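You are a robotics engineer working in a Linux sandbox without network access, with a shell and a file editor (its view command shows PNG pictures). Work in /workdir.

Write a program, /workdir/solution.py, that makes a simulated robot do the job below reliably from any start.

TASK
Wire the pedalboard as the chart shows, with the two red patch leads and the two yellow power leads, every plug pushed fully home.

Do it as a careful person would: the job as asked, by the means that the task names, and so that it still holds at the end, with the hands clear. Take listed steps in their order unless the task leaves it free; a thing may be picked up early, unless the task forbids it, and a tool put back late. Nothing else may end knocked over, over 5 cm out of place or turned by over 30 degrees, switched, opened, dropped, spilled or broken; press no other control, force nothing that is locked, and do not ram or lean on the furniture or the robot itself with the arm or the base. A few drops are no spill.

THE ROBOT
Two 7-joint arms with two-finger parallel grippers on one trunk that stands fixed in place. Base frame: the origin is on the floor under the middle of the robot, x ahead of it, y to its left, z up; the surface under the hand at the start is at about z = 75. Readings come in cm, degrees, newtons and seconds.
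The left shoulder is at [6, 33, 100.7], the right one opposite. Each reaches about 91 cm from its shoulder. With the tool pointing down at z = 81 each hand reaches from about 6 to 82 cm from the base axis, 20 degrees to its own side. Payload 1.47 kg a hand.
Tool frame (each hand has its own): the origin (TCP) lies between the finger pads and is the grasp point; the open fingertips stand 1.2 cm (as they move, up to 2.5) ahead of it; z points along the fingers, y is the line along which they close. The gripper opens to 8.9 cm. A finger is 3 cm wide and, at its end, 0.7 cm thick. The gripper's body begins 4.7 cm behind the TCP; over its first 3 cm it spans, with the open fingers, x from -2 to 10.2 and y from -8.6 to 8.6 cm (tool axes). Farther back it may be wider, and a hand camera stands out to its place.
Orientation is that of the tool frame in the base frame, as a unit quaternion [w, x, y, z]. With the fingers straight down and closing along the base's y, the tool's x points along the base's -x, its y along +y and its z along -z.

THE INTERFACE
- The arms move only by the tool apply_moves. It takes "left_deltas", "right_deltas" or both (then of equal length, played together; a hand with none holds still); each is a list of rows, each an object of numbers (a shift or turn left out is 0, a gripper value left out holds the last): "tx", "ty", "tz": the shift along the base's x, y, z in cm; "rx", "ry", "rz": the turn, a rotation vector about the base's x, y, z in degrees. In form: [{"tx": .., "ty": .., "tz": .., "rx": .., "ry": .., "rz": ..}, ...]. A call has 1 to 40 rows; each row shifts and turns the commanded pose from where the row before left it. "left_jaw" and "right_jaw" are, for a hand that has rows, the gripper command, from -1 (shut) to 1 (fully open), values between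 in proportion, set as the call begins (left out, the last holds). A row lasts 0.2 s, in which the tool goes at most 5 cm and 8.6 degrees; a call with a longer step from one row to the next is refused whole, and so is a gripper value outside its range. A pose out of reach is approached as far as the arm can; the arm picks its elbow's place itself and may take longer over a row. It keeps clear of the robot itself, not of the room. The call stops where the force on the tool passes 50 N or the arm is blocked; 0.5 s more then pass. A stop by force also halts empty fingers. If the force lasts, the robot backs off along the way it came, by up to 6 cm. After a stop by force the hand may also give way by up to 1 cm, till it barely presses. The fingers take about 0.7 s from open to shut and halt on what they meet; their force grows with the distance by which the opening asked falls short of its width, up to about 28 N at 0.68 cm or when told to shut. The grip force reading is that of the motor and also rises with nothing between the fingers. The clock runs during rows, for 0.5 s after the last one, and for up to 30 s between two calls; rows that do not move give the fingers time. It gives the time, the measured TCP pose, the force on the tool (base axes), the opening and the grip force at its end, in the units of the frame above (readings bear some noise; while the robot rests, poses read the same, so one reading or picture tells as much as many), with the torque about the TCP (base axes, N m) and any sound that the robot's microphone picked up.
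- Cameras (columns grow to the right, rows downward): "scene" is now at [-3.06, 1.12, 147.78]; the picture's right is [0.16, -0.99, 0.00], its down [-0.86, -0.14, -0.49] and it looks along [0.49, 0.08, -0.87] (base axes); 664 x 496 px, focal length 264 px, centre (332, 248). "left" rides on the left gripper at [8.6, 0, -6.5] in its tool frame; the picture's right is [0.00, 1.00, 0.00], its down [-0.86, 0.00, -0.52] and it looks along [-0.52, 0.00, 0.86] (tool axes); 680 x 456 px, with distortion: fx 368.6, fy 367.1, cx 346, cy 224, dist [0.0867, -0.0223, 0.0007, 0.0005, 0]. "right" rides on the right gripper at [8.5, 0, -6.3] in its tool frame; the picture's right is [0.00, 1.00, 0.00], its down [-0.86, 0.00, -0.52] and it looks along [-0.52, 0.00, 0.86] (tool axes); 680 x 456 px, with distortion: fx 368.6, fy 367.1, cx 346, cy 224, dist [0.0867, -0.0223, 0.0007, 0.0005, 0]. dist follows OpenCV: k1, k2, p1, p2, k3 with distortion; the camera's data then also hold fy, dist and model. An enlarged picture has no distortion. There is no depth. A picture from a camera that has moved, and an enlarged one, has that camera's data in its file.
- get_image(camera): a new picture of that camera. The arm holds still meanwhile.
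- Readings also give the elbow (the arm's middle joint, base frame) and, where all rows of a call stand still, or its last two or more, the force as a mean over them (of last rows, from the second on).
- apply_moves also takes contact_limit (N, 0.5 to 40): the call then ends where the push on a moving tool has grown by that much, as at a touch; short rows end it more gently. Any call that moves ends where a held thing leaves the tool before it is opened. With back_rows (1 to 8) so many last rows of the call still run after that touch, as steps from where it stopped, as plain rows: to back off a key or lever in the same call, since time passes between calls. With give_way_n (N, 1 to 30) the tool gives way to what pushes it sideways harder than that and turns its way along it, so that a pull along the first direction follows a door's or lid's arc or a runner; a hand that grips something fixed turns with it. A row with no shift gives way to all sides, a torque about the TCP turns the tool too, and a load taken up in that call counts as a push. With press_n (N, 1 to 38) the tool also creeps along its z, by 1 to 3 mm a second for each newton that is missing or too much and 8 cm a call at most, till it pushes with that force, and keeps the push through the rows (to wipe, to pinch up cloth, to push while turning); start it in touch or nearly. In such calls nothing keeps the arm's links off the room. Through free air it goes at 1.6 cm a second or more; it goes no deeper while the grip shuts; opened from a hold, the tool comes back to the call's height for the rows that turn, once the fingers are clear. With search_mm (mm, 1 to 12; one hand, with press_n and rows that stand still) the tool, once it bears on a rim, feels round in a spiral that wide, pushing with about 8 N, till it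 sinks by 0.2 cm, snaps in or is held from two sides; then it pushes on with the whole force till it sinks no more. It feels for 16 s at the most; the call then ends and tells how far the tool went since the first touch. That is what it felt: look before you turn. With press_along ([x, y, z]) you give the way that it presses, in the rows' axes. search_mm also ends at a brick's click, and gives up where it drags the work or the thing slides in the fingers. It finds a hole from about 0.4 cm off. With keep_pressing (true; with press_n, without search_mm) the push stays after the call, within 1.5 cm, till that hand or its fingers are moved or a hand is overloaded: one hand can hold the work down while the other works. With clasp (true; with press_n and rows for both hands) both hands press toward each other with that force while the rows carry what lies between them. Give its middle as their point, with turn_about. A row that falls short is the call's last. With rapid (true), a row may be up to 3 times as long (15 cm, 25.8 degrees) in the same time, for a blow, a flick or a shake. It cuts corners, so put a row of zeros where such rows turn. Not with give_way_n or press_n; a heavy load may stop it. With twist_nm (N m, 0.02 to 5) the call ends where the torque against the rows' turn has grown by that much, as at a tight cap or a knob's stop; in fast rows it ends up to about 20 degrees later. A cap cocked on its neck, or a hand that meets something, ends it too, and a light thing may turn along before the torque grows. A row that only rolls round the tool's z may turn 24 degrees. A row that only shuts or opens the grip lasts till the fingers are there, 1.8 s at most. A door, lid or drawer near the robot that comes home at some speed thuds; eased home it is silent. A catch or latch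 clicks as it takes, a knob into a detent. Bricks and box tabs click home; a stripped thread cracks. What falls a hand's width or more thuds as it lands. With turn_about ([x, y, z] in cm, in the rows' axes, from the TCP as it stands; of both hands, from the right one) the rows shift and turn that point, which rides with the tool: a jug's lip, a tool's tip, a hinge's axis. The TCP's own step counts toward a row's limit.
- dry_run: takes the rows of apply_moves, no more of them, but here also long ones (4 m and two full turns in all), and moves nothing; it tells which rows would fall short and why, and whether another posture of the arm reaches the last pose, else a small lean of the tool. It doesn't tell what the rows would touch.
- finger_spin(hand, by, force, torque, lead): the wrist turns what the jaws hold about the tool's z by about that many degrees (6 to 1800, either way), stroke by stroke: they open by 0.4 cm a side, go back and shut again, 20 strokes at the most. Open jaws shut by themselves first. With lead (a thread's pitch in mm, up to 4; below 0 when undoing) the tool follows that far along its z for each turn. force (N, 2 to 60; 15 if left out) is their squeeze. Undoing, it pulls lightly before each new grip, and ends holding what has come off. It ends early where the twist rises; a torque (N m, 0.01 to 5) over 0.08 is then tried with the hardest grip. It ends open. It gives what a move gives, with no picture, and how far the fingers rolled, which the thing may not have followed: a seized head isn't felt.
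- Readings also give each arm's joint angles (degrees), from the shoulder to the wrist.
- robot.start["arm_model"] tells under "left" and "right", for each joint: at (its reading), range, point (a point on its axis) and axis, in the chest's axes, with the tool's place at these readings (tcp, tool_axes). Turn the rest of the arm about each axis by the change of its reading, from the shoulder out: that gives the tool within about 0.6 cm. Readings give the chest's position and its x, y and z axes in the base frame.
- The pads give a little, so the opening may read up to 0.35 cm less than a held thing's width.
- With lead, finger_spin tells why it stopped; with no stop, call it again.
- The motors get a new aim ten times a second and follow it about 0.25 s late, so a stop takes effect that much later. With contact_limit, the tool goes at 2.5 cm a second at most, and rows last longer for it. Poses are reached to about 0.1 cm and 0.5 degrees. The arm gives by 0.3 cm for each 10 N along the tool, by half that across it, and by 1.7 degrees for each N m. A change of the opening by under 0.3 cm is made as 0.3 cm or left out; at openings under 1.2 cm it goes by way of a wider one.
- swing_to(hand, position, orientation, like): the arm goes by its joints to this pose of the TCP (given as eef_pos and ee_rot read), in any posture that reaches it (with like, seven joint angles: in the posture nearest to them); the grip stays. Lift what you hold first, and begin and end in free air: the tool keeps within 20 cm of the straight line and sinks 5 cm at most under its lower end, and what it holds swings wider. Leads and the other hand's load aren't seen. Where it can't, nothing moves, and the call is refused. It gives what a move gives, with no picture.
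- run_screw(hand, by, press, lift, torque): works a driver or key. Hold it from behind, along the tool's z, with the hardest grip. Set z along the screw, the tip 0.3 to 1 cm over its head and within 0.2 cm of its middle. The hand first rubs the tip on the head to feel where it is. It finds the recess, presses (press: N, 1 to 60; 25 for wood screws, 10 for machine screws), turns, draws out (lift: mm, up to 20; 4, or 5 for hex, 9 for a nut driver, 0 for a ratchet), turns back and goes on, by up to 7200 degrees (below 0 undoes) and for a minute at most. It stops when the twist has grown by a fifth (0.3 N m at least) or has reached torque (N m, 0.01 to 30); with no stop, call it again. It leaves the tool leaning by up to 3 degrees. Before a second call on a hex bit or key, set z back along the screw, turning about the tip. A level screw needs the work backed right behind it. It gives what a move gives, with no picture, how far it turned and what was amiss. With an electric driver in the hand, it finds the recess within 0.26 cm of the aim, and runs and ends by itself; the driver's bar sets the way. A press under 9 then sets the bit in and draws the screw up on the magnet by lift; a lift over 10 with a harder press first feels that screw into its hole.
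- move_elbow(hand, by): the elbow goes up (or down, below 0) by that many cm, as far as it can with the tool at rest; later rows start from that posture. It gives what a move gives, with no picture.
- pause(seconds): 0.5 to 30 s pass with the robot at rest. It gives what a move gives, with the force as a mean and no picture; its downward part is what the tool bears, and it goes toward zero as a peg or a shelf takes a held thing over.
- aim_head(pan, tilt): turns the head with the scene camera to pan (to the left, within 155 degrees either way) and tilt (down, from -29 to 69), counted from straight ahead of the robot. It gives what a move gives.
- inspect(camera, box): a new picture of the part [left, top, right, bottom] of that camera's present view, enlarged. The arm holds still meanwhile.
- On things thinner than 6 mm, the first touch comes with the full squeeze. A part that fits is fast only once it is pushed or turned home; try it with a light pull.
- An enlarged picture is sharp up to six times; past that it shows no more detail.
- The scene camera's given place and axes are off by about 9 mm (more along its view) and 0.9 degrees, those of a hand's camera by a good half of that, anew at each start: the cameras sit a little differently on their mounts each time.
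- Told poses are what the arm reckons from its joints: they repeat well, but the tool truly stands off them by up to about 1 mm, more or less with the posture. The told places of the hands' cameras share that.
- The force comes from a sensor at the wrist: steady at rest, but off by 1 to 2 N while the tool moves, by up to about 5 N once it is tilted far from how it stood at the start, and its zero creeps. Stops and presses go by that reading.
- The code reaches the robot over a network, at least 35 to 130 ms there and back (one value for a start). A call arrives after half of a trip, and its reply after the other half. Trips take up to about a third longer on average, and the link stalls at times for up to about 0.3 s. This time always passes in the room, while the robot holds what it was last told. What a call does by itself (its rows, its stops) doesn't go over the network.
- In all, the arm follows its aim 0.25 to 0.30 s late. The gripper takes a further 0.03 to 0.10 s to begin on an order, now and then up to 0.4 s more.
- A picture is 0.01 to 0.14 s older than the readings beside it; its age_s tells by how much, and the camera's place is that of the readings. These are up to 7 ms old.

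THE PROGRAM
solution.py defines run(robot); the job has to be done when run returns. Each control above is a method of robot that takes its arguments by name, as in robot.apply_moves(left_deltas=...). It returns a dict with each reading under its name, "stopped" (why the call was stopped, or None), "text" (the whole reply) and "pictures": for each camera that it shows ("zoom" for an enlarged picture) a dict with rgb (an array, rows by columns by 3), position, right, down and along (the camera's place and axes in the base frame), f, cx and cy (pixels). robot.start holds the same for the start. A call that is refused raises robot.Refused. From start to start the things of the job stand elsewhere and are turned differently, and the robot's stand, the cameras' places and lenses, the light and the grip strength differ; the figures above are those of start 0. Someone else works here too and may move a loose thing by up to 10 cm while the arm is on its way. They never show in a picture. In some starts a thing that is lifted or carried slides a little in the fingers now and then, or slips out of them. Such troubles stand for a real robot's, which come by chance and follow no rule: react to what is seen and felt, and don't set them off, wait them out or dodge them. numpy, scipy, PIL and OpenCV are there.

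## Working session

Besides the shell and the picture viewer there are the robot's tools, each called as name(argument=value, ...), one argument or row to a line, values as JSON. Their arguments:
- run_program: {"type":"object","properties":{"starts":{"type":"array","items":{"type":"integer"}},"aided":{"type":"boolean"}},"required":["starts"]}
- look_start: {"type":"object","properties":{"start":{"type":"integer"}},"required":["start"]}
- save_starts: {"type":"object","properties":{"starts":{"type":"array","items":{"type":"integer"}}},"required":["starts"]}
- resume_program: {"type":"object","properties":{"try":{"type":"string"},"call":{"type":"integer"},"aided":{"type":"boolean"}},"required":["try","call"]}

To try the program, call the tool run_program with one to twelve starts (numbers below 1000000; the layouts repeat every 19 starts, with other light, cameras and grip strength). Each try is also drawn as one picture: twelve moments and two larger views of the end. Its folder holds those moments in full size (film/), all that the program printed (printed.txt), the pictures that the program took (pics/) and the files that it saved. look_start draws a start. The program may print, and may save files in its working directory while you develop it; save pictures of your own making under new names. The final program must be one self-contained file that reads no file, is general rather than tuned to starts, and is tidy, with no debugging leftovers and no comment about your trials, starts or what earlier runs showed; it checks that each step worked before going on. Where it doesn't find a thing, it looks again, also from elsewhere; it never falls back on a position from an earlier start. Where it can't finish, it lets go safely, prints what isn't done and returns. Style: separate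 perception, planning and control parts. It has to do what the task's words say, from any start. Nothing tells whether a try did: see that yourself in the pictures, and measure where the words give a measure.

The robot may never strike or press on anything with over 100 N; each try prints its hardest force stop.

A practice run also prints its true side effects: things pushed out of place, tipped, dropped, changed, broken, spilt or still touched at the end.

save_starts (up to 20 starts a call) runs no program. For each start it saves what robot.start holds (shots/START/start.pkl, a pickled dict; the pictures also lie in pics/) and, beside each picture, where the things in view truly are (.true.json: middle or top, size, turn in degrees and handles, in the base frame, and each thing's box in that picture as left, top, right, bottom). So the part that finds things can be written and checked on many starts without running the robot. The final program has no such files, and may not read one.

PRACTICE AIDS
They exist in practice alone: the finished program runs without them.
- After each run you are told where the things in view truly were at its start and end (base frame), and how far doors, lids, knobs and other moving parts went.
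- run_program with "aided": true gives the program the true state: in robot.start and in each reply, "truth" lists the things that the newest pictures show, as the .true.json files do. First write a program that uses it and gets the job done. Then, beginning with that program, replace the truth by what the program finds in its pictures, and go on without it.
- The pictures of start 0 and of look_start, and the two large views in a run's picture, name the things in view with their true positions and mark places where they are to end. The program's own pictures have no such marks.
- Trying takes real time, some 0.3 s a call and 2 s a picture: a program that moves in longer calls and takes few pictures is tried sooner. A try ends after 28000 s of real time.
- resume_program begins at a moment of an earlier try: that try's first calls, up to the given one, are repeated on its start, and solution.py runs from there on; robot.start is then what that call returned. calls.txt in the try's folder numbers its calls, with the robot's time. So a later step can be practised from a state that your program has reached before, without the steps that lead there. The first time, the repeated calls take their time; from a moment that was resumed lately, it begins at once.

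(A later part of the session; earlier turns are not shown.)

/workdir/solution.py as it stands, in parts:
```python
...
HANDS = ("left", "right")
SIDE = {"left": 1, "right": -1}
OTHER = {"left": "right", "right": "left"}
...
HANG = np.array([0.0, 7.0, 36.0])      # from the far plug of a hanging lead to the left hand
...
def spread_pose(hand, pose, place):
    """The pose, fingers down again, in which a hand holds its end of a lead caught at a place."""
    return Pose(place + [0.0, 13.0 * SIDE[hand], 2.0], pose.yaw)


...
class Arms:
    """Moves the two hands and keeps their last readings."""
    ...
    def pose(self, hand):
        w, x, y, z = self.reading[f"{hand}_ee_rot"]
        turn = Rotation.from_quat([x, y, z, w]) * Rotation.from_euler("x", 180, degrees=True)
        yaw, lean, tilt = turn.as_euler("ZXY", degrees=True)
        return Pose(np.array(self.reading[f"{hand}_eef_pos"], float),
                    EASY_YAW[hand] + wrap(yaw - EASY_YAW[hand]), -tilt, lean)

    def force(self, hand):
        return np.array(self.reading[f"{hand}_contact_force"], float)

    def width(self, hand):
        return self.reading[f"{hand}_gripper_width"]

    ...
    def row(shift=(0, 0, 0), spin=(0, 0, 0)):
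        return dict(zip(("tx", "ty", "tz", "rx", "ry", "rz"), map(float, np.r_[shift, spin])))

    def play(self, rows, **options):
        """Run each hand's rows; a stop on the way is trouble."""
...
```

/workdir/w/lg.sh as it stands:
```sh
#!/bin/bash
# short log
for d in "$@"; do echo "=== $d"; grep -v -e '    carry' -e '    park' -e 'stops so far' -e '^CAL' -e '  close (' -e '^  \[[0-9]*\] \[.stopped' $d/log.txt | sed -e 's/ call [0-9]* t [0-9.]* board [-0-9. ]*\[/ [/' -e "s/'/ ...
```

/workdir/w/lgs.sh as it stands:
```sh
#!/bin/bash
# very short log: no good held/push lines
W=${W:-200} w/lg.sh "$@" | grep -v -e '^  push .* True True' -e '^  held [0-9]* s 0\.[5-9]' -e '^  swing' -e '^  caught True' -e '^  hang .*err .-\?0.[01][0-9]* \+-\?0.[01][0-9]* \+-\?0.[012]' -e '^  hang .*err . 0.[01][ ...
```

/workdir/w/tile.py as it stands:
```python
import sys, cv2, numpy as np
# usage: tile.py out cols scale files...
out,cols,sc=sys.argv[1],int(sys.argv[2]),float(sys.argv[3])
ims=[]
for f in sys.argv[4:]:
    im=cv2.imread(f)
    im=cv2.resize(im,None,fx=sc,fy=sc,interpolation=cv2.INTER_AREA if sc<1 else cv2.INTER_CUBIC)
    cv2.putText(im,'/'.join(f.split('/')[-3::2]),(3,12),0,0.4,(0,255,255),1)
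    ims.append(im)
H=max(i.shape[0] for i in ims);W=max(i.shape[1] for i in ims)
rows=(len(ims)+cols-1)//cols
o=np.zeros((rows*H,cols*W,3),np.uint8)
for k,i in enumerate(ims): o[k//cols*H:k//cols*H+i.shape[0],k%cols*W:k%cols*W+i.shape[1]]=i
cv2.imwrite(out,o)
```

```bash
cd /workdir; W=170 w/lgs.sh runs/033_start230 runs/033_start249 runs/033_start247 runs/033_start237 | grep -v "^SURVEY [12] " | head -110; for s in 229 248 253 258 261 262 264 265; do W=170 w/lgs.sh runs/033_start$s | grep -v -e ^SURVEY -e "^STEP r" -e "TROUBLE 4[0-9] " -e ^END; done
```

```text
=== runs/033_start230
  TROUBLE 44 stopped in row 11 (left hand): TOUCH
STEP r (10.6,6.7,-104) left -102/2.8 -> chorus IN  @(12.0,29.0)  c0.4
  TROUBLE 62 stopped in row 2 (left hand): the held thing left the tool
  PUTDOWN [left] [0.0]
SURVEY 3 [r:(4.6,-12.9,106)-(10.4,-14.5,107), r:(10.8,6.6,-103)-(4.7,5.4,-103), y:(24.1,1.4,88)-(18.1,1.1,89), y:(19.0,-6.1,-95)-(25.0,-5.7,-96)]
STEP r (10.4,-14.5,107) right 108/2.8 -> delay IN  @(12.0,-21.4)  c3.8
SURVEY 4 [r:delay IN-(12.1,-15.2,-73), r:(10.7,6.6,-104)-(4.7,5.4,-104), y:(24.1,1.4,89)-(18.1,1.1,90), y:(19.0,-6.1,-96)-(24.9,-5.7,-96)]
STEP r (12.1,-15.2,-73) right -71/2.8 -> chorus OUT    c1.2
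SURVEY 5 [R2 r:(4.6,5.4,-104)-(10.7,6.6,-110), y:(24.1,1.4,88)-(18.1,1.1,89), y:(19.0,-6.1,-96)-(24.9,-5.7,-95)]
STEP r pinch(8.1,16.0) left -130/1.4 -> TOW (7.0,19.8)    c9.3
SURVEY 6 [R2 r:(12.2,11.7,-121)-(3.9,9.6,-104), y:(24.1,1.4,89)-(18.1,1.1,89), y:(19.0,-6.1,-96)-(24.9,-5.7,-97)]
STEP r (12.2,11.7,-121) left -120/2.5 -> chorus IN  @(12.0,29.0)  c1.5
SURVEY 7 [r:chorus IN-(12.7,22.8,72), R2 y:(24.1,1.4,88)-(18.1,1.1,89), y:(19.0,-6.1,-96)-(24.9,-5.7,-96)]
STEP r (12.7,22.8,72) left 74/2.8 -> fuzz OUT    c0.7
SURVEY 8 [R1 R2 y:(24.1,1.4,89)-(18.1,1.1,89), y:(19.0,-6.1,-96)-(24.9,-5.7,-96)]
STEP y (19.0,-6.1,-96)^ left -94/2.4 -> TOW (21.0,-6.2)    c19.4
  [258] [heard: thud, thud, thud, thud]
SURVEY 9 [R1 r:chorus OUT-delay IN]
HANDVIEW 10 [R1 r:chorus OUT-delay IN]
HANDVIEW 11 [R1 r:chorus OUT-delay IN]
SURVEY 12 [R1 r:chorus OUT-delay IN]
HANDVIEW 13 [R1 r:chorus OUT-delay IN]
HANDVIEW 14 [R1 r:chorus OUT-delay IN]
SURVEY 15 [R1 r:chorus OUT-delay IN]
HANDVIEW 16 [R1 r:chorus OUT-delay IN]
HANDVIEW 17 [R1 r:chorus OUT-delay IN]
SURVEY 18 [R1 r:chorus OUT-delay IN]
HANDVIEW 19 [R1 r:chorus OUT-delay IN]
HANDVIEW 20 [R1 r:chorus OUT-delay IN]
END real 915 s
=== runs/033_start249
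  TROUBLE 42 stopped in row 10 (left hand): TOUCH
STEP r (10.6,6.7,-104) left -102/2.8 -> chorus IN  @(12.0,29.0)  c0.4
SURVEY 3 [r:chorus IN-(12.3,23.0,72), r:(4.6,-12.9,106)-(10.4,-14.5,106), y:(24.2,1.5,88)-(18.2,1.2,88), y:(19.1,-6.1,-96)-(25.0,-5.6,-96)]
STEP r (12.3,23.0,72) left 74/2.8 -> fuzz OUT    c0.7
  TROUBLE 103 stopped in row 4 (left hand): the held thing left the tool
  PUTDOWN [left] [0.0]
SURVEY 4 [r:chorus IN-(11.0,22.0,64), r:(4.6,-12.9,106)-(10.4,-14.5,106), y:(24.2,1.5,88)-(18.2,1.2,88), y:(19.1,-6.1,-96)-(25.0,-5.6,-96)]
STEP r (11.0,22.0,64) left 66/2.8 -> fuzz OUT    c0.6
SURVEY 5 [R1 r:(4.6,-12.9,106)-(10.4,-14.5,106), y:(24.2,1.5,88)-(18.2,1.2,88), y:(19.1,-6.1,-96)-(25.0,-5.6,-96)]
STEP r (10.4,-14.5,106) right 107/2.8 -> delay IN  @(12.0,-21.4)  c3.7
SURVEY 6 [R1 r:delay IN-(12.4,-14.9,-73), y:(24.2,1.5,88)-(18.2,1.2,88), y:(19.1,-6.1,-95)-(25.0,-5.6,-96)]
STEP r (12.4,-14.9,-73) right -71/2.8 -> chorus OUT    c1.2
SURVEY 7 [R1 R2 y:(24.2,1.5,88)-(18.2,1.2,88), y:(19.1,-6.1,-95)-(25.0,-5.6,-96)]
STEP y (19.1,-6.1,-95)^ left -94/2.4 -> TOW (21.1,-6.1)    c16.4
SURVEY 8 [R1 R2 y:(24.1,1.5,105)-(22.1,0.4,113), y:(19.5,-6.1,-82)-(23.2,-6.0,-82)]
STEP y pinch(19.3,2.0) left -95/1.4 -> TOW (14.9,6.2)    c21.8
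  TROUBLE 252 stopped in row 14 (left hand): TOUCH
SURVEY 9 [R1 R2 y:(22.4,0.9,108)-(24.1,1.5,104), y:(23.2,-6.0,-83)-(15.8,-2.4,-77)]
STEP y (15.8,-2.4,-77) left -75/2.4 -> chorus DC+supply 9V HANG w-163 @(18.8,7.2)  c21.0
SURVEY 10 [R1 R2 Y2, y:(18.8,0.3,104)-(21.2,1.1,86)]
STEP y (21.2,1.1,86) left 88/1.8 -> delay DC+supply 12V HANG w-198 @(18.8,7.2)  c7.7
  [381] [the right tool went since the first touch: [0.79, 0.06, 0.01], heard: snap, stopped in row 2 (right hand): it sank and bears again, or is held from two sides
SURVEY 11 [R1 R2 Y2, Y1]
END real 1576 s
=== runs/033_start247
  TROUBLE 42 stopped in row 10 (right hand): TOUCH
STEP r (11.4,-5.0,75) right 78/2.8 -> chorus OUT  @(12.0,-16.6)  c0.9
SURVEY 3 [r:chorus OUT-(12.5,-10.5,-73), r:(10.2,13.6,-92)-(4.1,13.5,-91), y:(15.7,5.9,91)-(21.7,6.0,92), y:(19.5,22.4,-87)-(13.5,22.8,-89)]
STEP r (12.5,-10.5,-73) right -70/2.8 -> delay IN    c0.7
SURVEY 4 [R2 r:(10.1,13.6,-92)-(4.1,13.5,-93), y:(19.5,22.4,-88)-(13.5,22.8,-88), y:(15.7,5.9,91)-(21.7,6.0,92)]
STEP y (15.7,5.9,91) right 94/2.4 -> delay DC+supply 12V HANG w187 @(18.7,5.6)  c3.0
  TROUBLE 151 stopped in row 9 (left hand): the held thing left the tool
  PUTDOWN [left] [0.0]
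SURVEY 5 [R2 r:(10.2,13.6,-92)-(4.1,13.5,-93), y:supply 12V-(4.4,-11.7,15), y:(19.5,22.4,-88)-(13.5,22.8,-88)]
STEP y supply 12V right 3/2.0 -> delay DC+supply 12V HANG w165 @(18.7,5.6)  c15.0
  [192] [heard: pop]
  pull 1.12:-6/0 0.87:-6/1 0.20:1/1 -0.03:-0/1 -0.35:-0/1 -0.66:-0/1 -1.47:-0/1
  TROUBLE 210 a hand has lost its hold
  PUTDOWN [left] [0.24]
SURVEY 6 [R2 r:(4.1,13.5,-92)-(9.0,13.5,-78), y:supply 12V-(16.7,-22.8,-114), y:(19.5,22.4,-87)-(16.2,23.0,-103)]
STEP y (16.7,-22.8,-114) right -110/2.4 -> delay DC    c3.1
SURVEY 7 [R2 r:(8.9,13.5,-78)-(4.1,13.5,-92), Y1, y:(16.2,23.0,-103)-(19.5,22.4,-87)]
STEP r (8.9,13.5,-78) left -75/2.8 -> chorus IN  @(12.0,29.0)  c2.2
SURVEY 8 [r:chorus IN-(12.2,22.1,70), R2 Y1, y:(16.3,22.9,-101)-(19.5,22.4,-87)]
STEP r (12.2,22.1,70) right 74/2.8 -> fuzz OUT    c0.6
SURVEY 9 [R1 R2 Y1, y:(16.3,22.9,-100)-(19.5,22.4,-88)]
STEP y (16.3,22.9,-100) left -97/2.1 -> chorus DC+supply 9V HANG w-193 @(18.2,13.5)  c1.4
  [402] [the right tool went since the first touch: [0.28, 0.07, 0.04], stopped in row 2 (right hand): it sank and bears again, or is held from two sides
SURVEY 10 [R1 R2 Y2, Y1]
END real 1792 s
=== runs/033_start237
  TROUBLE 44 stopped in row 11 (left hand): TOUCH
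STEP r (9.2,-2.7,95) right 94/2.8 -> delay IN  @(12.0,-21.4)  c6.6
SURVEY 3 [r:delay IN-(11.9,-15.0,-71), r:(9.2,15.3,-98)-(3.3,14.7,-95), y:(16.2,-13.6,112)-(10.5,-11.6,112), y:(20.2,15.7,-65)-(14.9,18.6,-65)]
STEP r (11.9,-15.0,-71) right -72/2.5 -> chorus OUT    c2.3
SURVEY 4 [R2 r:(9.2,15.3,-98)-(3.2,14.7,-96), y:(16.2,-13.6,112)-(10.5,-11.6,112), y:(20.2,15.7,-65)-(14.9,18.6,-65)]
STEP y (10.5,-11.6,112) right 111/2.4 -> delay DC+supply 12V HANG w185 @(19.0,-1.8)  c3.3
  [188] [the right tool went since the first touch: [0.89, 0.64, 0.99], stopped in row 2 (right hand): the held thing left the tool
  push supply 12V True False n 9 peak 7.5 end(u,v,h) [-1.58  0.72  1.03]
SURVEY 5 [R2 r:(9.2,15.3,-98)-(3.2,14.7,-96), Y1, y:(20.2,15.7,-65)-(14.9,18.6,-65)]
STEP y supply 12V right 0/2.0 -> supply 12V   RESEAT c-20.0
  push supply 12V True False n 5 peak 11.7 end(u,v,h) [-1.3  -0.02  0.03]
SURVEY 6 [R2 r:(9.3,15.3,-97)-(3.3,14.8,-96), Y1, y:(20.2,15.8,-65)-(14.9,18.6,-65)]
STEP y supply 12V right 179/2.0 -> supply 12V   RESEAT c-16.2
SURVEY 7 [R2 r:(9.3,15.3,-97)-(3.3,14.7,-95), Y1, y:(20.2,15.7,-65)-(14.9,18.6,-65)]
STEP y (14.9,18.6,-65) left -66/2.4 -> chorus DC+supply 9V HANG w-182 @(19.1,6.3)  c3.0
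  hang 3 [ 0.35 -0.03 -0.05] err [-0.21 -0.03  0.2 ] true [ 0.56  0.   -0.25] 2 0.3s
  hang 4 [ 0.36 -0.03 -0.05] err [-0.2  -0.03  0.2 ] true [ 0.56  0.   -0.25] 2 0.3s
SURVEY 8 [R2 r:(9.3,15.3,-97)-(3.3,14.8,-95), Y2, Y1]
STEP r (9.3,15.3,-97) left -98/2.8 -> chorus IN  @(12.0,29.0)  c0.6
SURVEY 9 [r:chorus IN-(12.5,22.1,72), R2 Y2, Y1]
STEP r (12.5,22.1,72) left 71/2.8 -> fuzz OUT    c0.6
SURVEY 10 [R1 R2 Y2, Y1]
END real 1273 s
=== runs/033_start229
STEP y (10.5,-1.6,-95) right 83/2.4 -> TOW (11.5,-6.1)    c9.5
STEP y (11.4,-5.5,-98) right -99/2.4 -> chorus DC+supply 9V HANGLOW w166 @(19.1,3.3)  c18.5
  hang 1 [-1.03 -0.36  0.58] err [-0.42 -0.26  0.2 ] true [-0.61 -0.1   0.38] 17 0.3s
  hang 2 [-1.   -0.37  0.53] err [-0.39 -0.27  0.15] true [-0.61 -0.1   0.38] 17 0.3s
  TROUBLE 281 stopped in row 1 (left hand): TOUCH
STEP y (16.4,-6.6,89) right 88/2.4 -> delay DC+supply 12V HANG w184 @(19.1,3.3)  c0.0
  hang 4 [ 0.45 -0.1  -0.34] err [ 0.06  0.   -0.02] true [ 0.39 -0.1  -0.32] 2 0.3s
=== runs/033_start248
STEP y (10.5,-1.6,-95) right 83/2.4 -> TOW (11.5,-6.0)    c9.5
STEP y (11.5,-5.2,-99) right -100/2.4 -> chorus DC+supply 9V HANGLOW w174 @(19.1,3.2)  c18.3
  hang 1 [-1.34 -0.34  0.32] err [-0.66 -0.14  0.11] true [-0.68 -0.2   0.21] 17 0.3s
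  hang 2 [-1.36 -0.36  0.35] err [-0.68 -0.16  0.14] true [-0.68 -0.2   0.21] 17 0.3s
  TROUBLE 268 stopped in row 1 (left hand): TOUCH
  TROUBLE 270 stopped in row 1 (left hand): TOUCH
STEP y (16.4,-6.5,88) right 87/2.4 -> delay DC+supply 12V HANG w180 @(19.1,3.2)  c0.0
=== runs/033_start253
STEP y (17.5,-2.4,76) right 77/2.4 -> delay DC+supply 12V HANG w183 @(19.0,-2.9)  c0.0
  TROUBLE 240 a hand has lost its hold
  PUTDOWN [left] [0.59]
STEP y (18.0,0.2,96) right 97/2.4 -> delay DC    c1.0
STEP y (16.4,6.9,-126) left -125/2.4 -> chorus DC+supply 9V HANG w-181 @(19.0,5.1)  c0.0
=== runs/033_start258
STEP y (17.4,-0.3,57) right 63/2.4 -> delay DC+supply 12V HANG w181 @(18.1,8.5)  c3.0
  hang 1 [ 0.46 -0.39 -0.34] err [-0.   -0.09 -0.03] true [ 0.47 -0.3  -0.31] 2 0.3s
  hang 2 [ 0.46 -0.39 -0.36] err [-0.   -0.09 -0.05] true [ 0.47 -0.3  -0.31] 2 0.3s
STEP y (12.8,19.8,-117) left -111/2.4 -> chorus DC+supply 9V HANG w-184 @(17.3,16.3)  c0.0
  hang 3 [ 0.06 -0.2  -0.14] err [ 0.01 -0.3   0.07] true [ 0.05  0.1  -0.21] 2 0.3s
  hang 4 [ 0.02 -0.17 -0.1 ] err [-0.02 -0.27  0.11] true [ 0.05  0.1  -0.21] 2 0.2s
=== runs/033_start261
  dry: right hand would fall short: row 11, 12 (row 11: the arm is stretched; short by 2.7 cm and 41.0 degrees; another posture of the arm reaches the last pose)
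STEP y (11.1,-17.4,127) right -52/1.8 -> delay DC+supply 12V HANGBACK w203 @(19.0,-14.7)  c13.6
STEP y (13.2,7.2,-108) left -108/2.4 -> chorus DC+supply 9V HANGLOW w-183 @(19.0,-6.7)  c4.8
=== runs/033_start262
STEP y (14.5,-14.9,90) right 93/2.4 -> delay DC+supply 12V HANG w187 @(19.2,-4.4)  c0.0
STEP y (15.2,14.3,-75) left -73/2.4 -> chorus DC+supply 9V HANG w-187 @(18.8,3.5)  c0.0
=== runs/033_start264
STEP y (18.0,-2.7,100) right 96/2.4 -> delay DC+supply 12V HANG w182 @(18.8,-2.9)  c0.0
  hang 2 [ 0.4  0.1 -0.2] err [-0.03  0.   -0.1 ] true [ 0.43  0.1  -0.1 ] 2 0.3s
STEP y (18.3,8.9,-84) left -87/2.4 -> chorus DC+supply 9V HANG w-181 @(19.3,5.1)  c0.0
  TROUBLE 286 stopped in row 14 (left hand): TOUCH
=== runs/033_start265
STEP y (15.8,-13.8,97) right 99/2.4 -> delay DC+supply 12V HANG w181 @(19.2,-7.3)  c0.0
STEP y (16.8,6.6,-107) left -106/2.4 -> chorus DC+supply 9V HANG w-199 @(19.0,0.7)  c0.0
```

```bash
cd /workdir && R=runs/033_start230; Q=runs/033_start249; python3 w/tile.py w/t.png 2 0.75 $R/sv06.jpg $Q/sv06.jpg $R/sv07.jpg $Q/sv07.jpg $R/sv08.jpg $Q/sv08.jpg $R/sv09.jpg $Q/sv09.jpg
```

```text
(no output)
```

View /workdir/w/t.png

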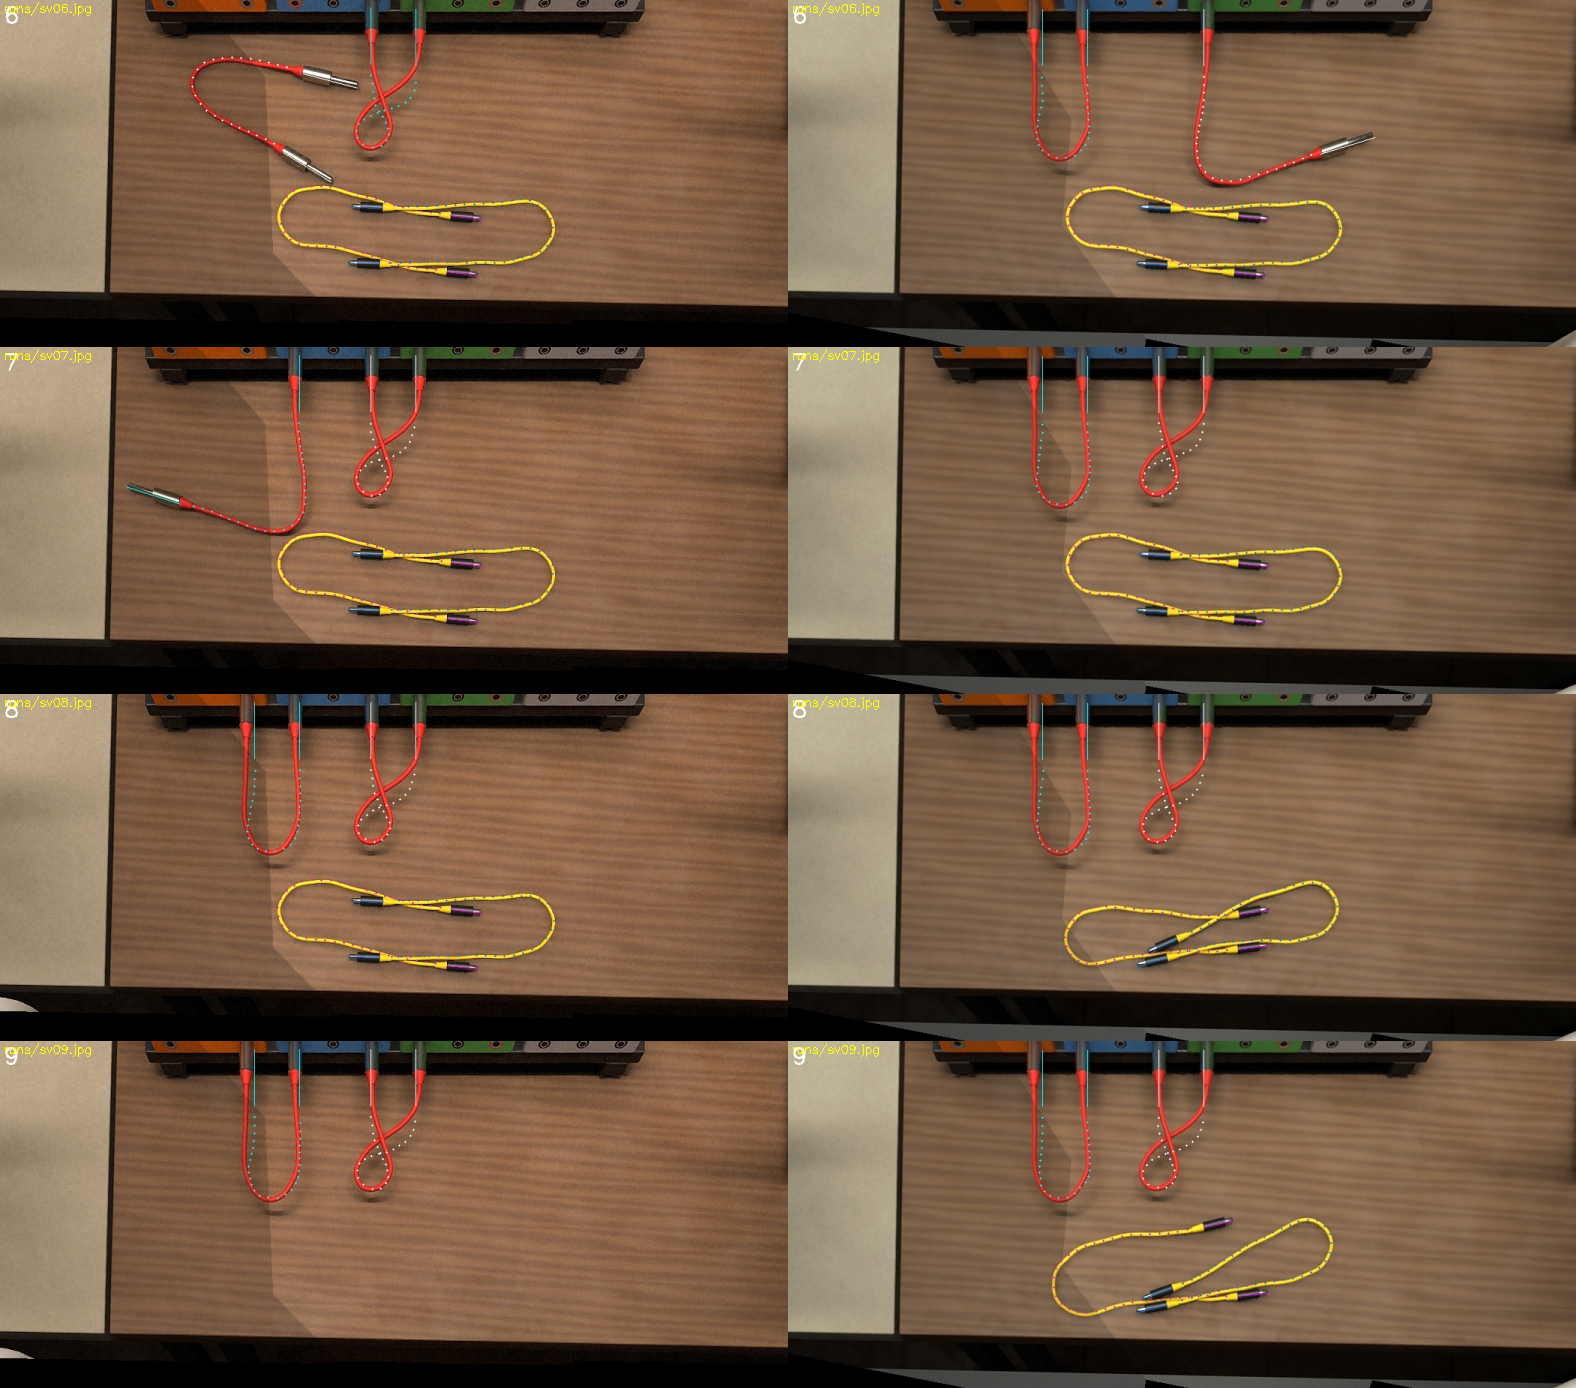

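```bash
cd /workdir && sed -n 243,262p runs/033_start230/calls.txt | cut -c1-100 | tr '\n' ';'; echo; ls runs/033_start230/film; grep -n "thud" -B6 -A3 runs/033_start230/log.txt | cut -c1-170; ls runs/033_start230/pics/*.png | sed 's/.*\///' | sed -n 58,75p | tr '\n' ' '; grep -n "lost its hold\|left the tool" -B7 -A3 runs/033_start247/log.txt runs/033_start253/log.txt | grep -v park | cut -c18-190
```

```text
243 477.0 s inspect;244 477.1 s inspect;245 479.5 s dry_run;246 480.9 s apply_moves;247 484.9 s apply_moves;248 485.0 s get_image;249 486.2 s apply_moves;250 489.0 s apply_moves;251 492.4 s apply_moves;252 493.8 s apply_moves;253 495.6 s apply_moves;254 497.0 s apply_moves;255 499.2 s apply_moves;256 500.8 s apply_moves;257 504.0 s apply_moves;258 508.1 s apply_moves;259 508.2 s inspect;260 508.3 s inspect;261 508.3 s inspect;262 513.4 s apply_moves;
00_0s.png
01_19s.png
02_47s.png
03_72s.png
04_103s.png
05_133s.png
06_186s.png
07_245s.png
08_306s.png
09_380s.png
10_486s.png
11_586s.png
54-    park left [-10.3, 35.69, 125.49] [2.4, -42.9, -22.7, 131.2, -15.1, 89.1, -84.5]
55-    park left [-10.3, 35.69, 125.49] [2.4, -42.9, -22.7, 131.2, -15.1, 89.1, -84.5]
56-    park right [-11.01, -45.01, 121.99] [27.1, -52.5, -34.6, 129.8, -27.3, 96.2, -68.8]
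57-SURVEY 8 call 244 t 476.9 board 47.60 -2.80 1.47 ['r:fuzz OUT-chorus IN', 'r:chorus OUT-delay IN', 'y:(24.1,1.4,89)-(18.1,1.1,89)', 'y:(19.0,-6.1,-96)-(24.9,-5.7,-96)'
58-STEP y (19.0,-6.1,-96)^ left -94/2.4 -> TOW (21.0,-6.2)    c19.4
59-  close (19.0,-6.0,-94)
60:  [258] ['heard: thud, thud, thud, thud']
61-    park left [-10.31, 36.3, 125.38] [4.1, -43.0, -23.5, 130.9, -15.9, 89.7, -83.6]
62-    park left [-10.31, 36.3, 125.38] [4.1, -43.0, -23.5, 130.9, -15.9, 89.7, -83.6]
63-    park right [-11.01, -45.01, 121.99] [27.0, -52.4, -34.5, 129.9, -27.2, 96.1, -68.7]
298_zoom.png 301_zoom.png 302_zoom.png 303_zoom.png 306_zoom.png 307_zoom.png 308_zoom.png 310_zoom.png 311_zoom.png 312_zoom.png 314_zoom.png 315_zoom.png 316_zoom.png 320_zoom.png 321_zoom.png 322_zoom.png 324_zoom.png 325_zoom.png /log.txt-27-SURVEY 4 call 129 t 253.6 board 45.89 -8.42 3.48 ['r:chorus OUT-delay IN', 'r:(10.1,13.6,-92)-(4.1,13.5,-93)', 'y:(19.5,22.4,-88)-(13.5,22.8,-88)', 'y:(15.7,5.9,
/log.txt-28-STEP y (15.7,5.9,91) right 94/2.4 -> delay DC+supply 12V HANG w187 @(18.7,5.6)  c3.0
/log.txt-29-  close (15.8,5.7,89)
/log.txt-30-  hang 1 [ 0.49  0.12 -0.08] err [0.02 0.02 0.03] true [ 0.47  0.1  -0.11] 2 0.3s
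/log.txt-31-  hang 2 [ 0.49  0.12 -0.09] err [0.01 0.02 0.02] true [ 0.47  0.1  -0.11] 2 0.3s
/log.txt-32-  caught True 0.96 [9.6, 6.2, 13.9, 152.9, 97.3, 85.3, 20.6] [19.2, -36.7, 0.1, 103.6, 32.9, 98.6, 118.5]
/log.txt:33:  [151] ['stopped in row 9 (left hand): the held thing left the tool; the commanded pose is now the measured one']
/log.txt:34:  TROUBLE 151 stopped in row 9 (left hand): the held thing left the tool; the commanded pose is now the measured one
/log.txt-35-  PUTDOWN ['left'] [0.0]
/log.txt-37-  held 3 s 0.53 dtip [0.07 0.25] pitch 1.4 off [8. 7.] w 0.96 truth-prior [ 0.07 -0.01  0.03] tilt 92 yaw 0

/log.txt-42-SURVEY 5 call 180 t 387.0 board 45.89 -8.42 3.48 ['r:chorus OUT-delay IN', 'r:(10.2,13.6,-92)-(4.1,13.5,-93)', 'y:supply 12V-(4.4,-11.7,15)', 'y:(19.5,22.4,-88)-
/log.txt-43-STEP y supply 12V right 3/2.0 -> delay DC+supply 12V HANG w165 @(18.7,5.6)  c15.0
/log.txt-44-  [192] ['heard: pop']
/log.txt-45-  pull 1.12:-6/0 0.87:-6/1 0.20:1/1 -0.03:-0/1 -0.35:-0/1 -0.66:-0/1 -1.47:-0/1
/log.txt-46-  hang 3 [ 0.71 -0.45 -0.15] err [-0.06  0.05 -0.04] true [ 0.77 -0.5  -0.11] 2 0.3s
/log.txt-47-  hang 4 [ 0.7  -0.45 -0.1 ] err [-0.08  0.05  0.01] true [ 0.77 -0.5  -0.11] 2 0.3s
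/log.txt-48-  caught True 0.96 [14.2, 6.7, 10.2, 152.1, 98.4, 85.3, 20.8] [5.9, -37.4, 5.6, 103.3, 38.7, 103.1, 113.3]
/log.txt:49:  TROUBLE 210 a hand has lost its hold
/log.txt-50-  PUTDOWN ['left'] [0.24]
/log.txt-52-  held 4 s 0.50 dtip [-0.12 -0.04] pitch -0.5 off [10.  5.] w 0.96 truth-prior [ 0.11 -0.04  0.05] tilt 90 yaw -0

/log.txt-43-SURVEY 6 call 215 t 434.3 board 46.09 -0.97 0.41 ['r:fuzz OUT-chorus IN', 'r:chorus OUT-delay IN', 'y:(21.3,10.3,-125)-(16.3,6.9,-126)', 'y:(23.3,-0.8,75)-(17.5,
/log.txt-44-STEP y (17.5,-2.4,76) right 77/2.4 -> delay DC+supply 12V HANG w183 @(19.0,-2.9)  c0.0
/log.txt-45-  close (17.4,-2.5,74)
/log.txt-46-  hang 1 [-0.06 -0.21 -0.05] err [-0.17  0.09 -0.03] true [ 0.11 -0.3  -0.02] 3 0.3s
/log.txt-47-  hang 2 [-0.06 -0.21 -0.04] err [-0.17  0.09 -0.02] true [ 0.11 -0.3  -0.02] 3 0.2s
/log.txt-48-  caught True 0.95 [-1.1, 7.0, 25.6, 153.2, 97.8, 84.2, 19.8] [9.5, -37.2, 3.9, 104.1, 37.2, 101.1, 113.9]
/log.txt:49:  TROUBLE 240 a hand has lost its hold
/log.txt-50-  PUTDOWN ['left'] [0.59]
/log.txt-52-  held 5 s 0.49 dtip [0.05 0.08] pitch -0.3 off [-4. -0.] w 0.95 truth-prior [-0.    0.05 -0.05] tilt 91 yaw -0
```

View /workdir/runs/033_start230/film.png

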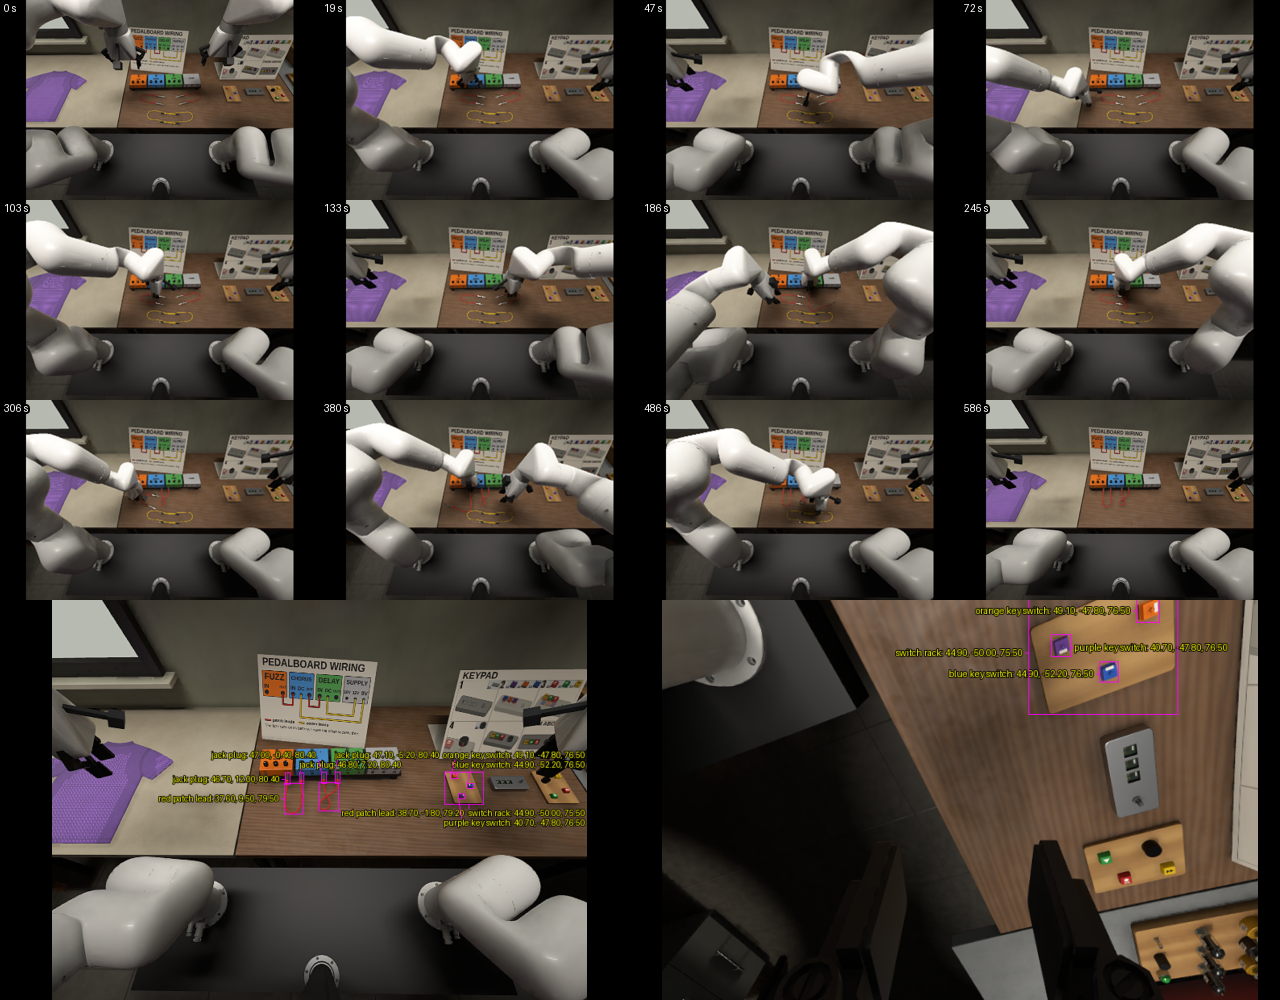

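```bash
cd /workdir && for f in runs/03[0-3]*/log.txt; do awk -v f=${f:5:12} '/^SURVEY/{bx=$8} /caught/{c=$0; getline; getline n2; t=($0 n2) ~ /TROUBLE/ ? "LOST" : ""; gsub(/\.[0-9]/,"",c); print f, bx, c, t}' $f; done | awk '{print}' | sort -k2 -n | cut -c1-130 | head -40; for f in runs/03[0-3]*/log.txt; do grep -H "left the tool\|lost its hold" $f | grep TROUBLE | cut -c6-100; done
```

```text
033_start247 45.89   caught True 06 [-6, 6, 30, 154, 98, 83, 20] [17, -37, 0, 103, 33, 98, 118] 
033_start247 45.89   caught True 06 [14, 6, 10, 152, 98, 85, 20] [5, -37, 5, 103, 38, 103, 113] LOST
033_start247 45.89   caught True 06 [9, 6, 13, 152, 97, 85, 20] [19, -36, 0, 103, 32, 98, 118] LOST
030_start19/ 45.90   caught True 06 [4, 8, 21, 152, 98, 83, 19] [1, -37, 6, 103, 40, 105, 110] 
030_start19/ 45.90   caught True 06 [7, 8, 18, 151, 99, 83, 19] [2, -38, 5, 104, 39, 104, 110] 
032_start235 46.07   caught True 06 [-11, 7, 35, 153, 96, 82, 19] [-3, -37, 9, 102, 42, 106, 109] 
032_start235 46.07   caught True 06 [27, 6, -3, 152, 98, 87, 20] [-6, -37, 10, 102, 43, 107, 108] 
033_start253 46.09   caught True 05 [-1, 7, 25, 153, 97, 84, 19] [9, -37, 3, 104, 37, 101, 113] LOST
033_start253 46.09   caught True 05 [6, 6, 16, 153, 97, 85, 19] [13, -36, 2, 104, 35, 100, 116] 
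030_start25/ 46.13   caught True 06 [25, 6, 1, 152, 100, 85, 20] [9, -37, 2, 103, 36, 102, 113] 
030_start25/ 46.13   caught True 06 [40, 7, -15, 151, 100, 87, 20] [-13, -39, 12, 102, 46, 111, 104] 
032_start233 46.77   caught True 06 [-0, 8, 23, 151, 95, 84, 20] [6, -35, 5, 102, 38, 102, 113] 
032_start233 46.77   caught True 06 [-4, 8, 28, 151, 96, 82, 20] [-2, -36, 8, 102, 42, 105, 109] 
032_start236 47.35   caught True 06 [-1, 8, 22, 150, 94, 85, 21] [-14, -36, 14, 100, 47, 109, 105] 
032_start236 47.35   caught True 06 [21, 6, 1, 152, 97, 86, 21] [7, -35, 4, 102, 38, 101, 112] 
032_start230 47.60   caught True 06 [-6, 8, 30, 150, 96, 82, 21] [12, -34, 2, 102, 36, 100, 114] 
032_start230 47.60   caught True 06 [21, 6, 0, 151, 96, 87, 21] [-0, -35, 8, 101, 41, 104, 109] 
033_start249 47.60   caught True 06 [3, 10, 18, 148, 94, 85, 20] [2, -34, 6, 101, 39, 103, 111] 
033_start249 47.60   caught True 09 [20, 7, 2, 151, 96, 86, 21] [40, -36, -10, 104, 23, 92, 125] 
032_start230 47.82   caught True 06 [27, 6, -7, 150, 95, 88, 23] [10, -34, 3, 101, 36, 100, 114] 
032_start232 50.47   caught True 07 [15, 11, 6, 145, 94, 86, 23] [20, -29, -2, 99, 32, 97, 116] 
032_start232 50.47   caught True 07 [17, 12, 3, 145, 95, 87, 22] [-15, -31, 15, 98, 45, 107, 104] 
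033_start258 51.52   caught True 11 [-1, 15, 22, 142, 92, 82, 23] [38, -29, -12, 99, 24, 93, 121] 
030_start30/ 51.56   caught True 06 [-17, 18, 40, 142, 91, 76, 22] [18, -28, -3, 98, 32, 97, 113] 
030_start30/ 51.56   caught True 06 [-2, 16, 24, 140, 92, 81, 23] [-17, -30, 16, 96, 45, 108, 103] 
033_start258 51.64   caught True 05 [36, 13, -16, 143, 96, 91, 23] [23, -28, -4, 98, 30, 95, 116] 
033_start264 51.64   caught True 07 [10, 13, 9, 143, 93, 86, 23] [-29, -32, 22, 95, 51, 112, 100] 
033_start264 51.64   caught True 07 [5, 13, 14, 143, 92, 84, 23] [58, -32, -22, 99, 15, 89, 129] 
033_start265 51.86   caught True 06 [28, 13, -8, 142, 95, 90, 23] [17, -28, -1, 98, 33, 97, 114] 
033_start265 51.86   caught True 06 [9, 13, 11, 142, 93, 85, 23] [11, -27, 2, 97, 35, 98, 112] 
032_start231 52.22   caught True 07 [37, 14, -18, 142, 96, 92, 24] [20, -27, -3, 97, 31, 96, 114] 
032_start231 52.22   caught True 07 [8, 14, 11, 142, 93, 85, 24] [12, -27, 1, 97, 34, 98, 112] 
033_start262 55.56   caught True 07 [-1, 19, 20, 135, 90, 82, 26] [29, -22, -10, 93, 29, 95, 115] 
033_start262 55.56   caught True 07 [16, 18, 1, 135, 92, 88, 26] [19, -21, -4, 93, 32, 96, 112] 
032_start238 56.61   caught True 05 [34, 18, -16, 136, 95, 93, 26] [35, -20, -14, 91, 27, 94, 116] 
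032_start238 56.61   caught True 05 [36, 19, -20, 134, 95, 94, 27] [55, -23, -27, 91, 20, 91, 121] 
032_start244 56.96   caught True 05 [22, 19, -6, 133, 92, 90, 27] [25, -19, -8, 91, 30, 95, 113] 
032_start244 56.96   caught True 05 [34, 19, -18, 134, 94, 94, 27] [-7, -20, 13, 90, 40, 101, 106] 
032_start229 57.59   caught True 06 [1, 21, 16, 131, 88, 83, 27] [3, -18, 6, 89, 36, 99, 108] 
033_start229 57.61   caught True 06 [-0, 18, 19, 134, 89, 83, 27] [26, -18, -9, 89, 30, 95, 113] 
031_start37/log.txt:  TROUBLE 70 stopped in row 15 (left hand): the held thing left the tool; t
033_start230/log.txt:  TROUBLE 62 stopped in row 2 (left hand): the held thing left the tool; t
033_start247/log.txt:  TROUBLE 151 stopped in row 9 (left hand): the held thing left the tool; 
033_start247/log.txt:  TROUBLE 210 a hand has lost its hold
033_start249/log.txt:  TROUBLE 103 stopped in row 4 (left hand): the held thing left the tool; 
033_start253/log.txt:  TROUBLE 240 a hand has lost its hold
```

```bash
cd /workdir && sed -n 141,154p runs/033_start247/calls.txt | cut -c1-100 | tr '\n' ';'; echo; sed -n 203,212p runs/033_start247/calls.txt | cut -c1-100 | tr '\n' ';'; echo;  sed -n 233,242p runs/033_start253/calls.txt | cut -c1-100 | tr '\n' ';'; echo; sed -n 222,232p runs/032_start244/calls.txt | tr '\n' ';'; grep -n "SURVEY [67]" runs/032_start244/log.txt | cut -c1-50; ls w/*.py | tr '\n' ' '
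cat > w/diag1.py <<'E'

# ---- diagnostic ----
import pickle
def run(robot):
    np.set_printoptions(precision=1,suppress=True,linewidth=200)
    f=open('log.txt','w');arms=Arms(robot);arms.play({h:[arms.row()]*2 for h in HANDS})
    hold=max(HANDS,key=lambda h:arms.pose(h).position[2]);catch=OTHER[hold]
    place=arms.pose(hold).position-HANG*[1,SIDE[hold],1]
    print(place,[ (arms.pose(h).position,arms.pose(h).yaw,arms.pose(h).tilt) for h in HANDS],file=f)
    rows=arms.rows({h:[spread_pose(h,arms.pose(h),place)] for h in HANDS},2.0,8.0)
    for k in range(0,len(rows[hold]),3):
        r=robot.apply_moves(contact_limit=8,**{h+'_deltas':rows[h][k:k+3] for h in HANDS});arms.reading=r
        print(k,r['t'],r['stopped'],arms.pose(catch).position,'%.0f %.0f'%(arms.pose(catch).yaw,arms.pose(catch).tilt),arms.width(catch),arms.force(catch),arms.force(hold),r[catch+'_joint angles'],file=f,flush=True)
        if k<12:
            robot.get_image(camera='scene');robot.get_image(camera=catch)
E
cat src/[a-f]_*.py w/diag1.py > solution.py
```

```text
141 300.3 s apply_moves;142 302.7 s apply_moves;143 302.8 s get_image;144 302.9 s inspect;145 305.7 s pause;146 305.8 s get_image;147 305.8 s inspect;148 307.1 s apply_moves;149 308.8 s apply_moves;150 310.4 s apply_moves;151 317.7 s apply_moves;152 319.1 s apply_moves;153 321.4 s apply_moves;154 323.0 s apply_moves;
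203 446.4 s pause;204 446.5 s get_image;205 446.6 s inspect;206 448.1 s apply_moves;207 449.6 s apply_moves;208 450.6 s apply_moves;209 452.2 s apply_moves;210 466.7 s apply_moves;211 477.5 s apply_moves;212 478.9 s apply_moves;
233 486.1 s inspect;234 489.0 s pause;235 489.0 s get_image;236 489.1 s inspect;237 490.6 s apply_moves;238 492.2 s apply_moves;239 493.8 s apply_moves;240 508.3 s apply_moves;241 521.7 s apply_moves;242 523.1 s apply_moves;
222 451.0 s apply_moves;223 456.6 s apply_moves;224 456.7 s inspect;225 456.8 s inspect;226 456.9 s inspect;227 459.7 s dry_run;228 461.4 s apply_moves;229 466.4 s apply_moves;230 466.5 s get_image;231 467.6 s apply_moves;232 470.5 s apply_moves;41:SURVEY 6 call 188 t 383.9 board 56.96 -9.13 -2.
49:SURVEY 7 call 226 t 456.6 board 56.96 -9.13 -2.
w/cal.py w/cal2.py w/cal3.py w/cam.py w/coarse.py w/collect.py w/crops.py w/d1.py w/d2.py w/d3.py w/data.py w/debug.py w/det.py w/exp1.py w/exp_L.py w/exp_hang.py w/exp_pinch.py w/h1.py w/h2.py w/h3.py w/h4.py w/ik.py w/ik2.py w/kin.py w/lay.py w/lib0.py w/lib1.py w/mkres.py w/mont.py w/p1.py w/p2.py w/p3.py w/rest.py w/roll.py w/s1.py w/s2.py w/s3.py w/s4.py w/s5.py w/sim.py w/sim2.py w/t1.py w/t2.py w/t3.py w/t4.py w/t5.py w/t6.py w/t7.py w/t8.py w/t9.py w/tile.py w/tp.py w/zl.py 
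```

resume_program(
  try="033_start253",
  call=239,
  aided=true,
)

```text
start 253: the program ran to its end; ended at 514 s after 16 calls; force stops 0; side effects: pedal power a is still touched; pedal power b is still touched; pedal power lead is still touched; picture: runs/034_start253/film.png
truly, at the start (base frame, cm): red patch lead middle [39.9, 12.7, 75.4]; jack plug middle [42.2, 3.3, 75.7], turned 176.0 degrees; jack plug middle [36.2, 3.8, 75.7], turned 176.0 degrees; red patch lead middle [41.6, -25.8, 75.4]; jack plug middle [36.1, -17.8, 75.7], turned 17.0 degrees; jack plug middle [41.8, -16.1, 75.7], turned 17.0 degrees; yellow power lead middle [33.1, 16.0, 75.2]; power plug middle [29.1, 4.8, 75.5], turned 146.0 degrees; power plug middle [24.2, 8.2, 75.5], turned 146.0 degrees; yellow power lead middle [23.1, -12.8, 75.2]; power plug middle [23.2, -0.9, 75.5], turned -15.0 degrees; power plug middle [28.9, -2.5, 75.5], turned -15.0 degrees; pedalboard middle [52.3, -1.0, 79.7], turned -90.0 degrees; purple key switch middle [40.7, -47.8, 76.5], turned -180.0 degrees; orange key switch middle [49.1, -47.8, 76.5], turned -90.0 degrees; switch rack middle [44.9, -50.0, 75.5], turned -90.0 degrees
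truly, at the end (base frame, cm): red patch lead middle [37.3, 10.2, 79.1]; jack plug middle [45.5, 9.0, 80.4], turned -90.0 degrees; jack plug middle [45.5, 13.8, 80.4], turned -89.0 degrees; red patch lead middle [37.4, 0.2, 79.2]; jack plug middle [45.6, -3.4, 80.4], turned -90.0 degrees; jack plug middle [45.5, 1.4, 80.4], turned -90.0 degrees; yellow power lead middle [33.1, 16.0, 75.2]; power plug middle [29.1, 4.8, 75.5], turned 146.0 degrees; power plug middle [24.2, 8.2, 75.5], turned 146.0 degrees; yellow power lead middle [24.4, -2.9, 88.7]; power plug middle [28.1, 11.9, 94.2], turned -14.0 degrees; power plug middle [27.2, -17.5, 93.4], turned -180.0 degrees; pedalboard middle [52.3, -1.0, 79.7], turned -90.0 degrees; purple key switch middle [40.7, -47.8, 76.5], turned -180.0 degrees; orange key switch middle [49.1, -47.8, 76.5], turned -90.0 degrees; switch rack middle [44.9, -50.0, 75.5], turned -90.0 degrees
```

```bash
cd /workdir && cat runs/034_start253/log.txt; P=runs/034_start253/pics; python3 w/tile.py w/t.png 4 0.62 $(ls $P/*_scene.png | tail -4) $(ls $P/*_left.png | tail -4)
```

```text
[27.2 -4.1 93.4] [(array([27.4, -3. , 92.8]), np.float64(75.00374689461341), np.float64(-90.17788503527854)), (array([ 27.2, -11.1, 129.4]), np.float64(-89.84168745522427), np.float64(-35.127941688763876))]
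0 497.8 None [27.4 -1.  93.2] 75 -75 0.65 [ 0.1 -0.5 -0.6] [-0.1 -0.2 -0.2] [-0.3, -9.4, 26.2, 156.0, 92.8, 75.3, 33.7]
3 500.9 None [27.4  1.  93.7] 75 -60 0.65 [ 0.2 -0.5 -0.5] [ 0.2 -0.4 -0.5] [-1.7, -23.0, 29.8, 156.6, 83.6, 69.5, 48.8]
6 503.9 None [27.3  2.9 94.1] 75 -45 0.65 [ 0.2 -0.6 -0.8] [-0.2 -0.3 -0.7] [-1.8, -32.6, 32.7, 155.2, 71.3, 66.2, 63.1]
9 507.0 None [27.3  5.  94.5] 75 -30 0.65 [ 0.  -0.2 -0.5] [-0.3 -0.7 -1. ] [-3.6, -38.8, 36.9, 152.0, 57.5, 66.8, 75.8]
12 510.2 None [27.2  6.9 95. ] 75 -15 0.59 [ 0.  -0.2 -0.5] [-0.3 -0.4 -0.9] [-6.2, -42.9, 42.1, 148.0, 45.0, 69.7, 85.6]
15 513.1 None [27.3  8.9 95.4] 75 0 0.59 [ 0.  -0.3 -0.7] [-0.3 -0.1 -0.6] [-9.6, -45.3, 48.7, 143.6, 33.6, 73.6, 93.3]
18 513.9 None [27.3  8.9 95.4] 75 0 0.59 [ 0.1 -0.2 -0.7] [-0.2 -0.3 -0.6] [-9.6, -45.3, 48.6, 143.6, 33.6, 73.6, 93.3]
```

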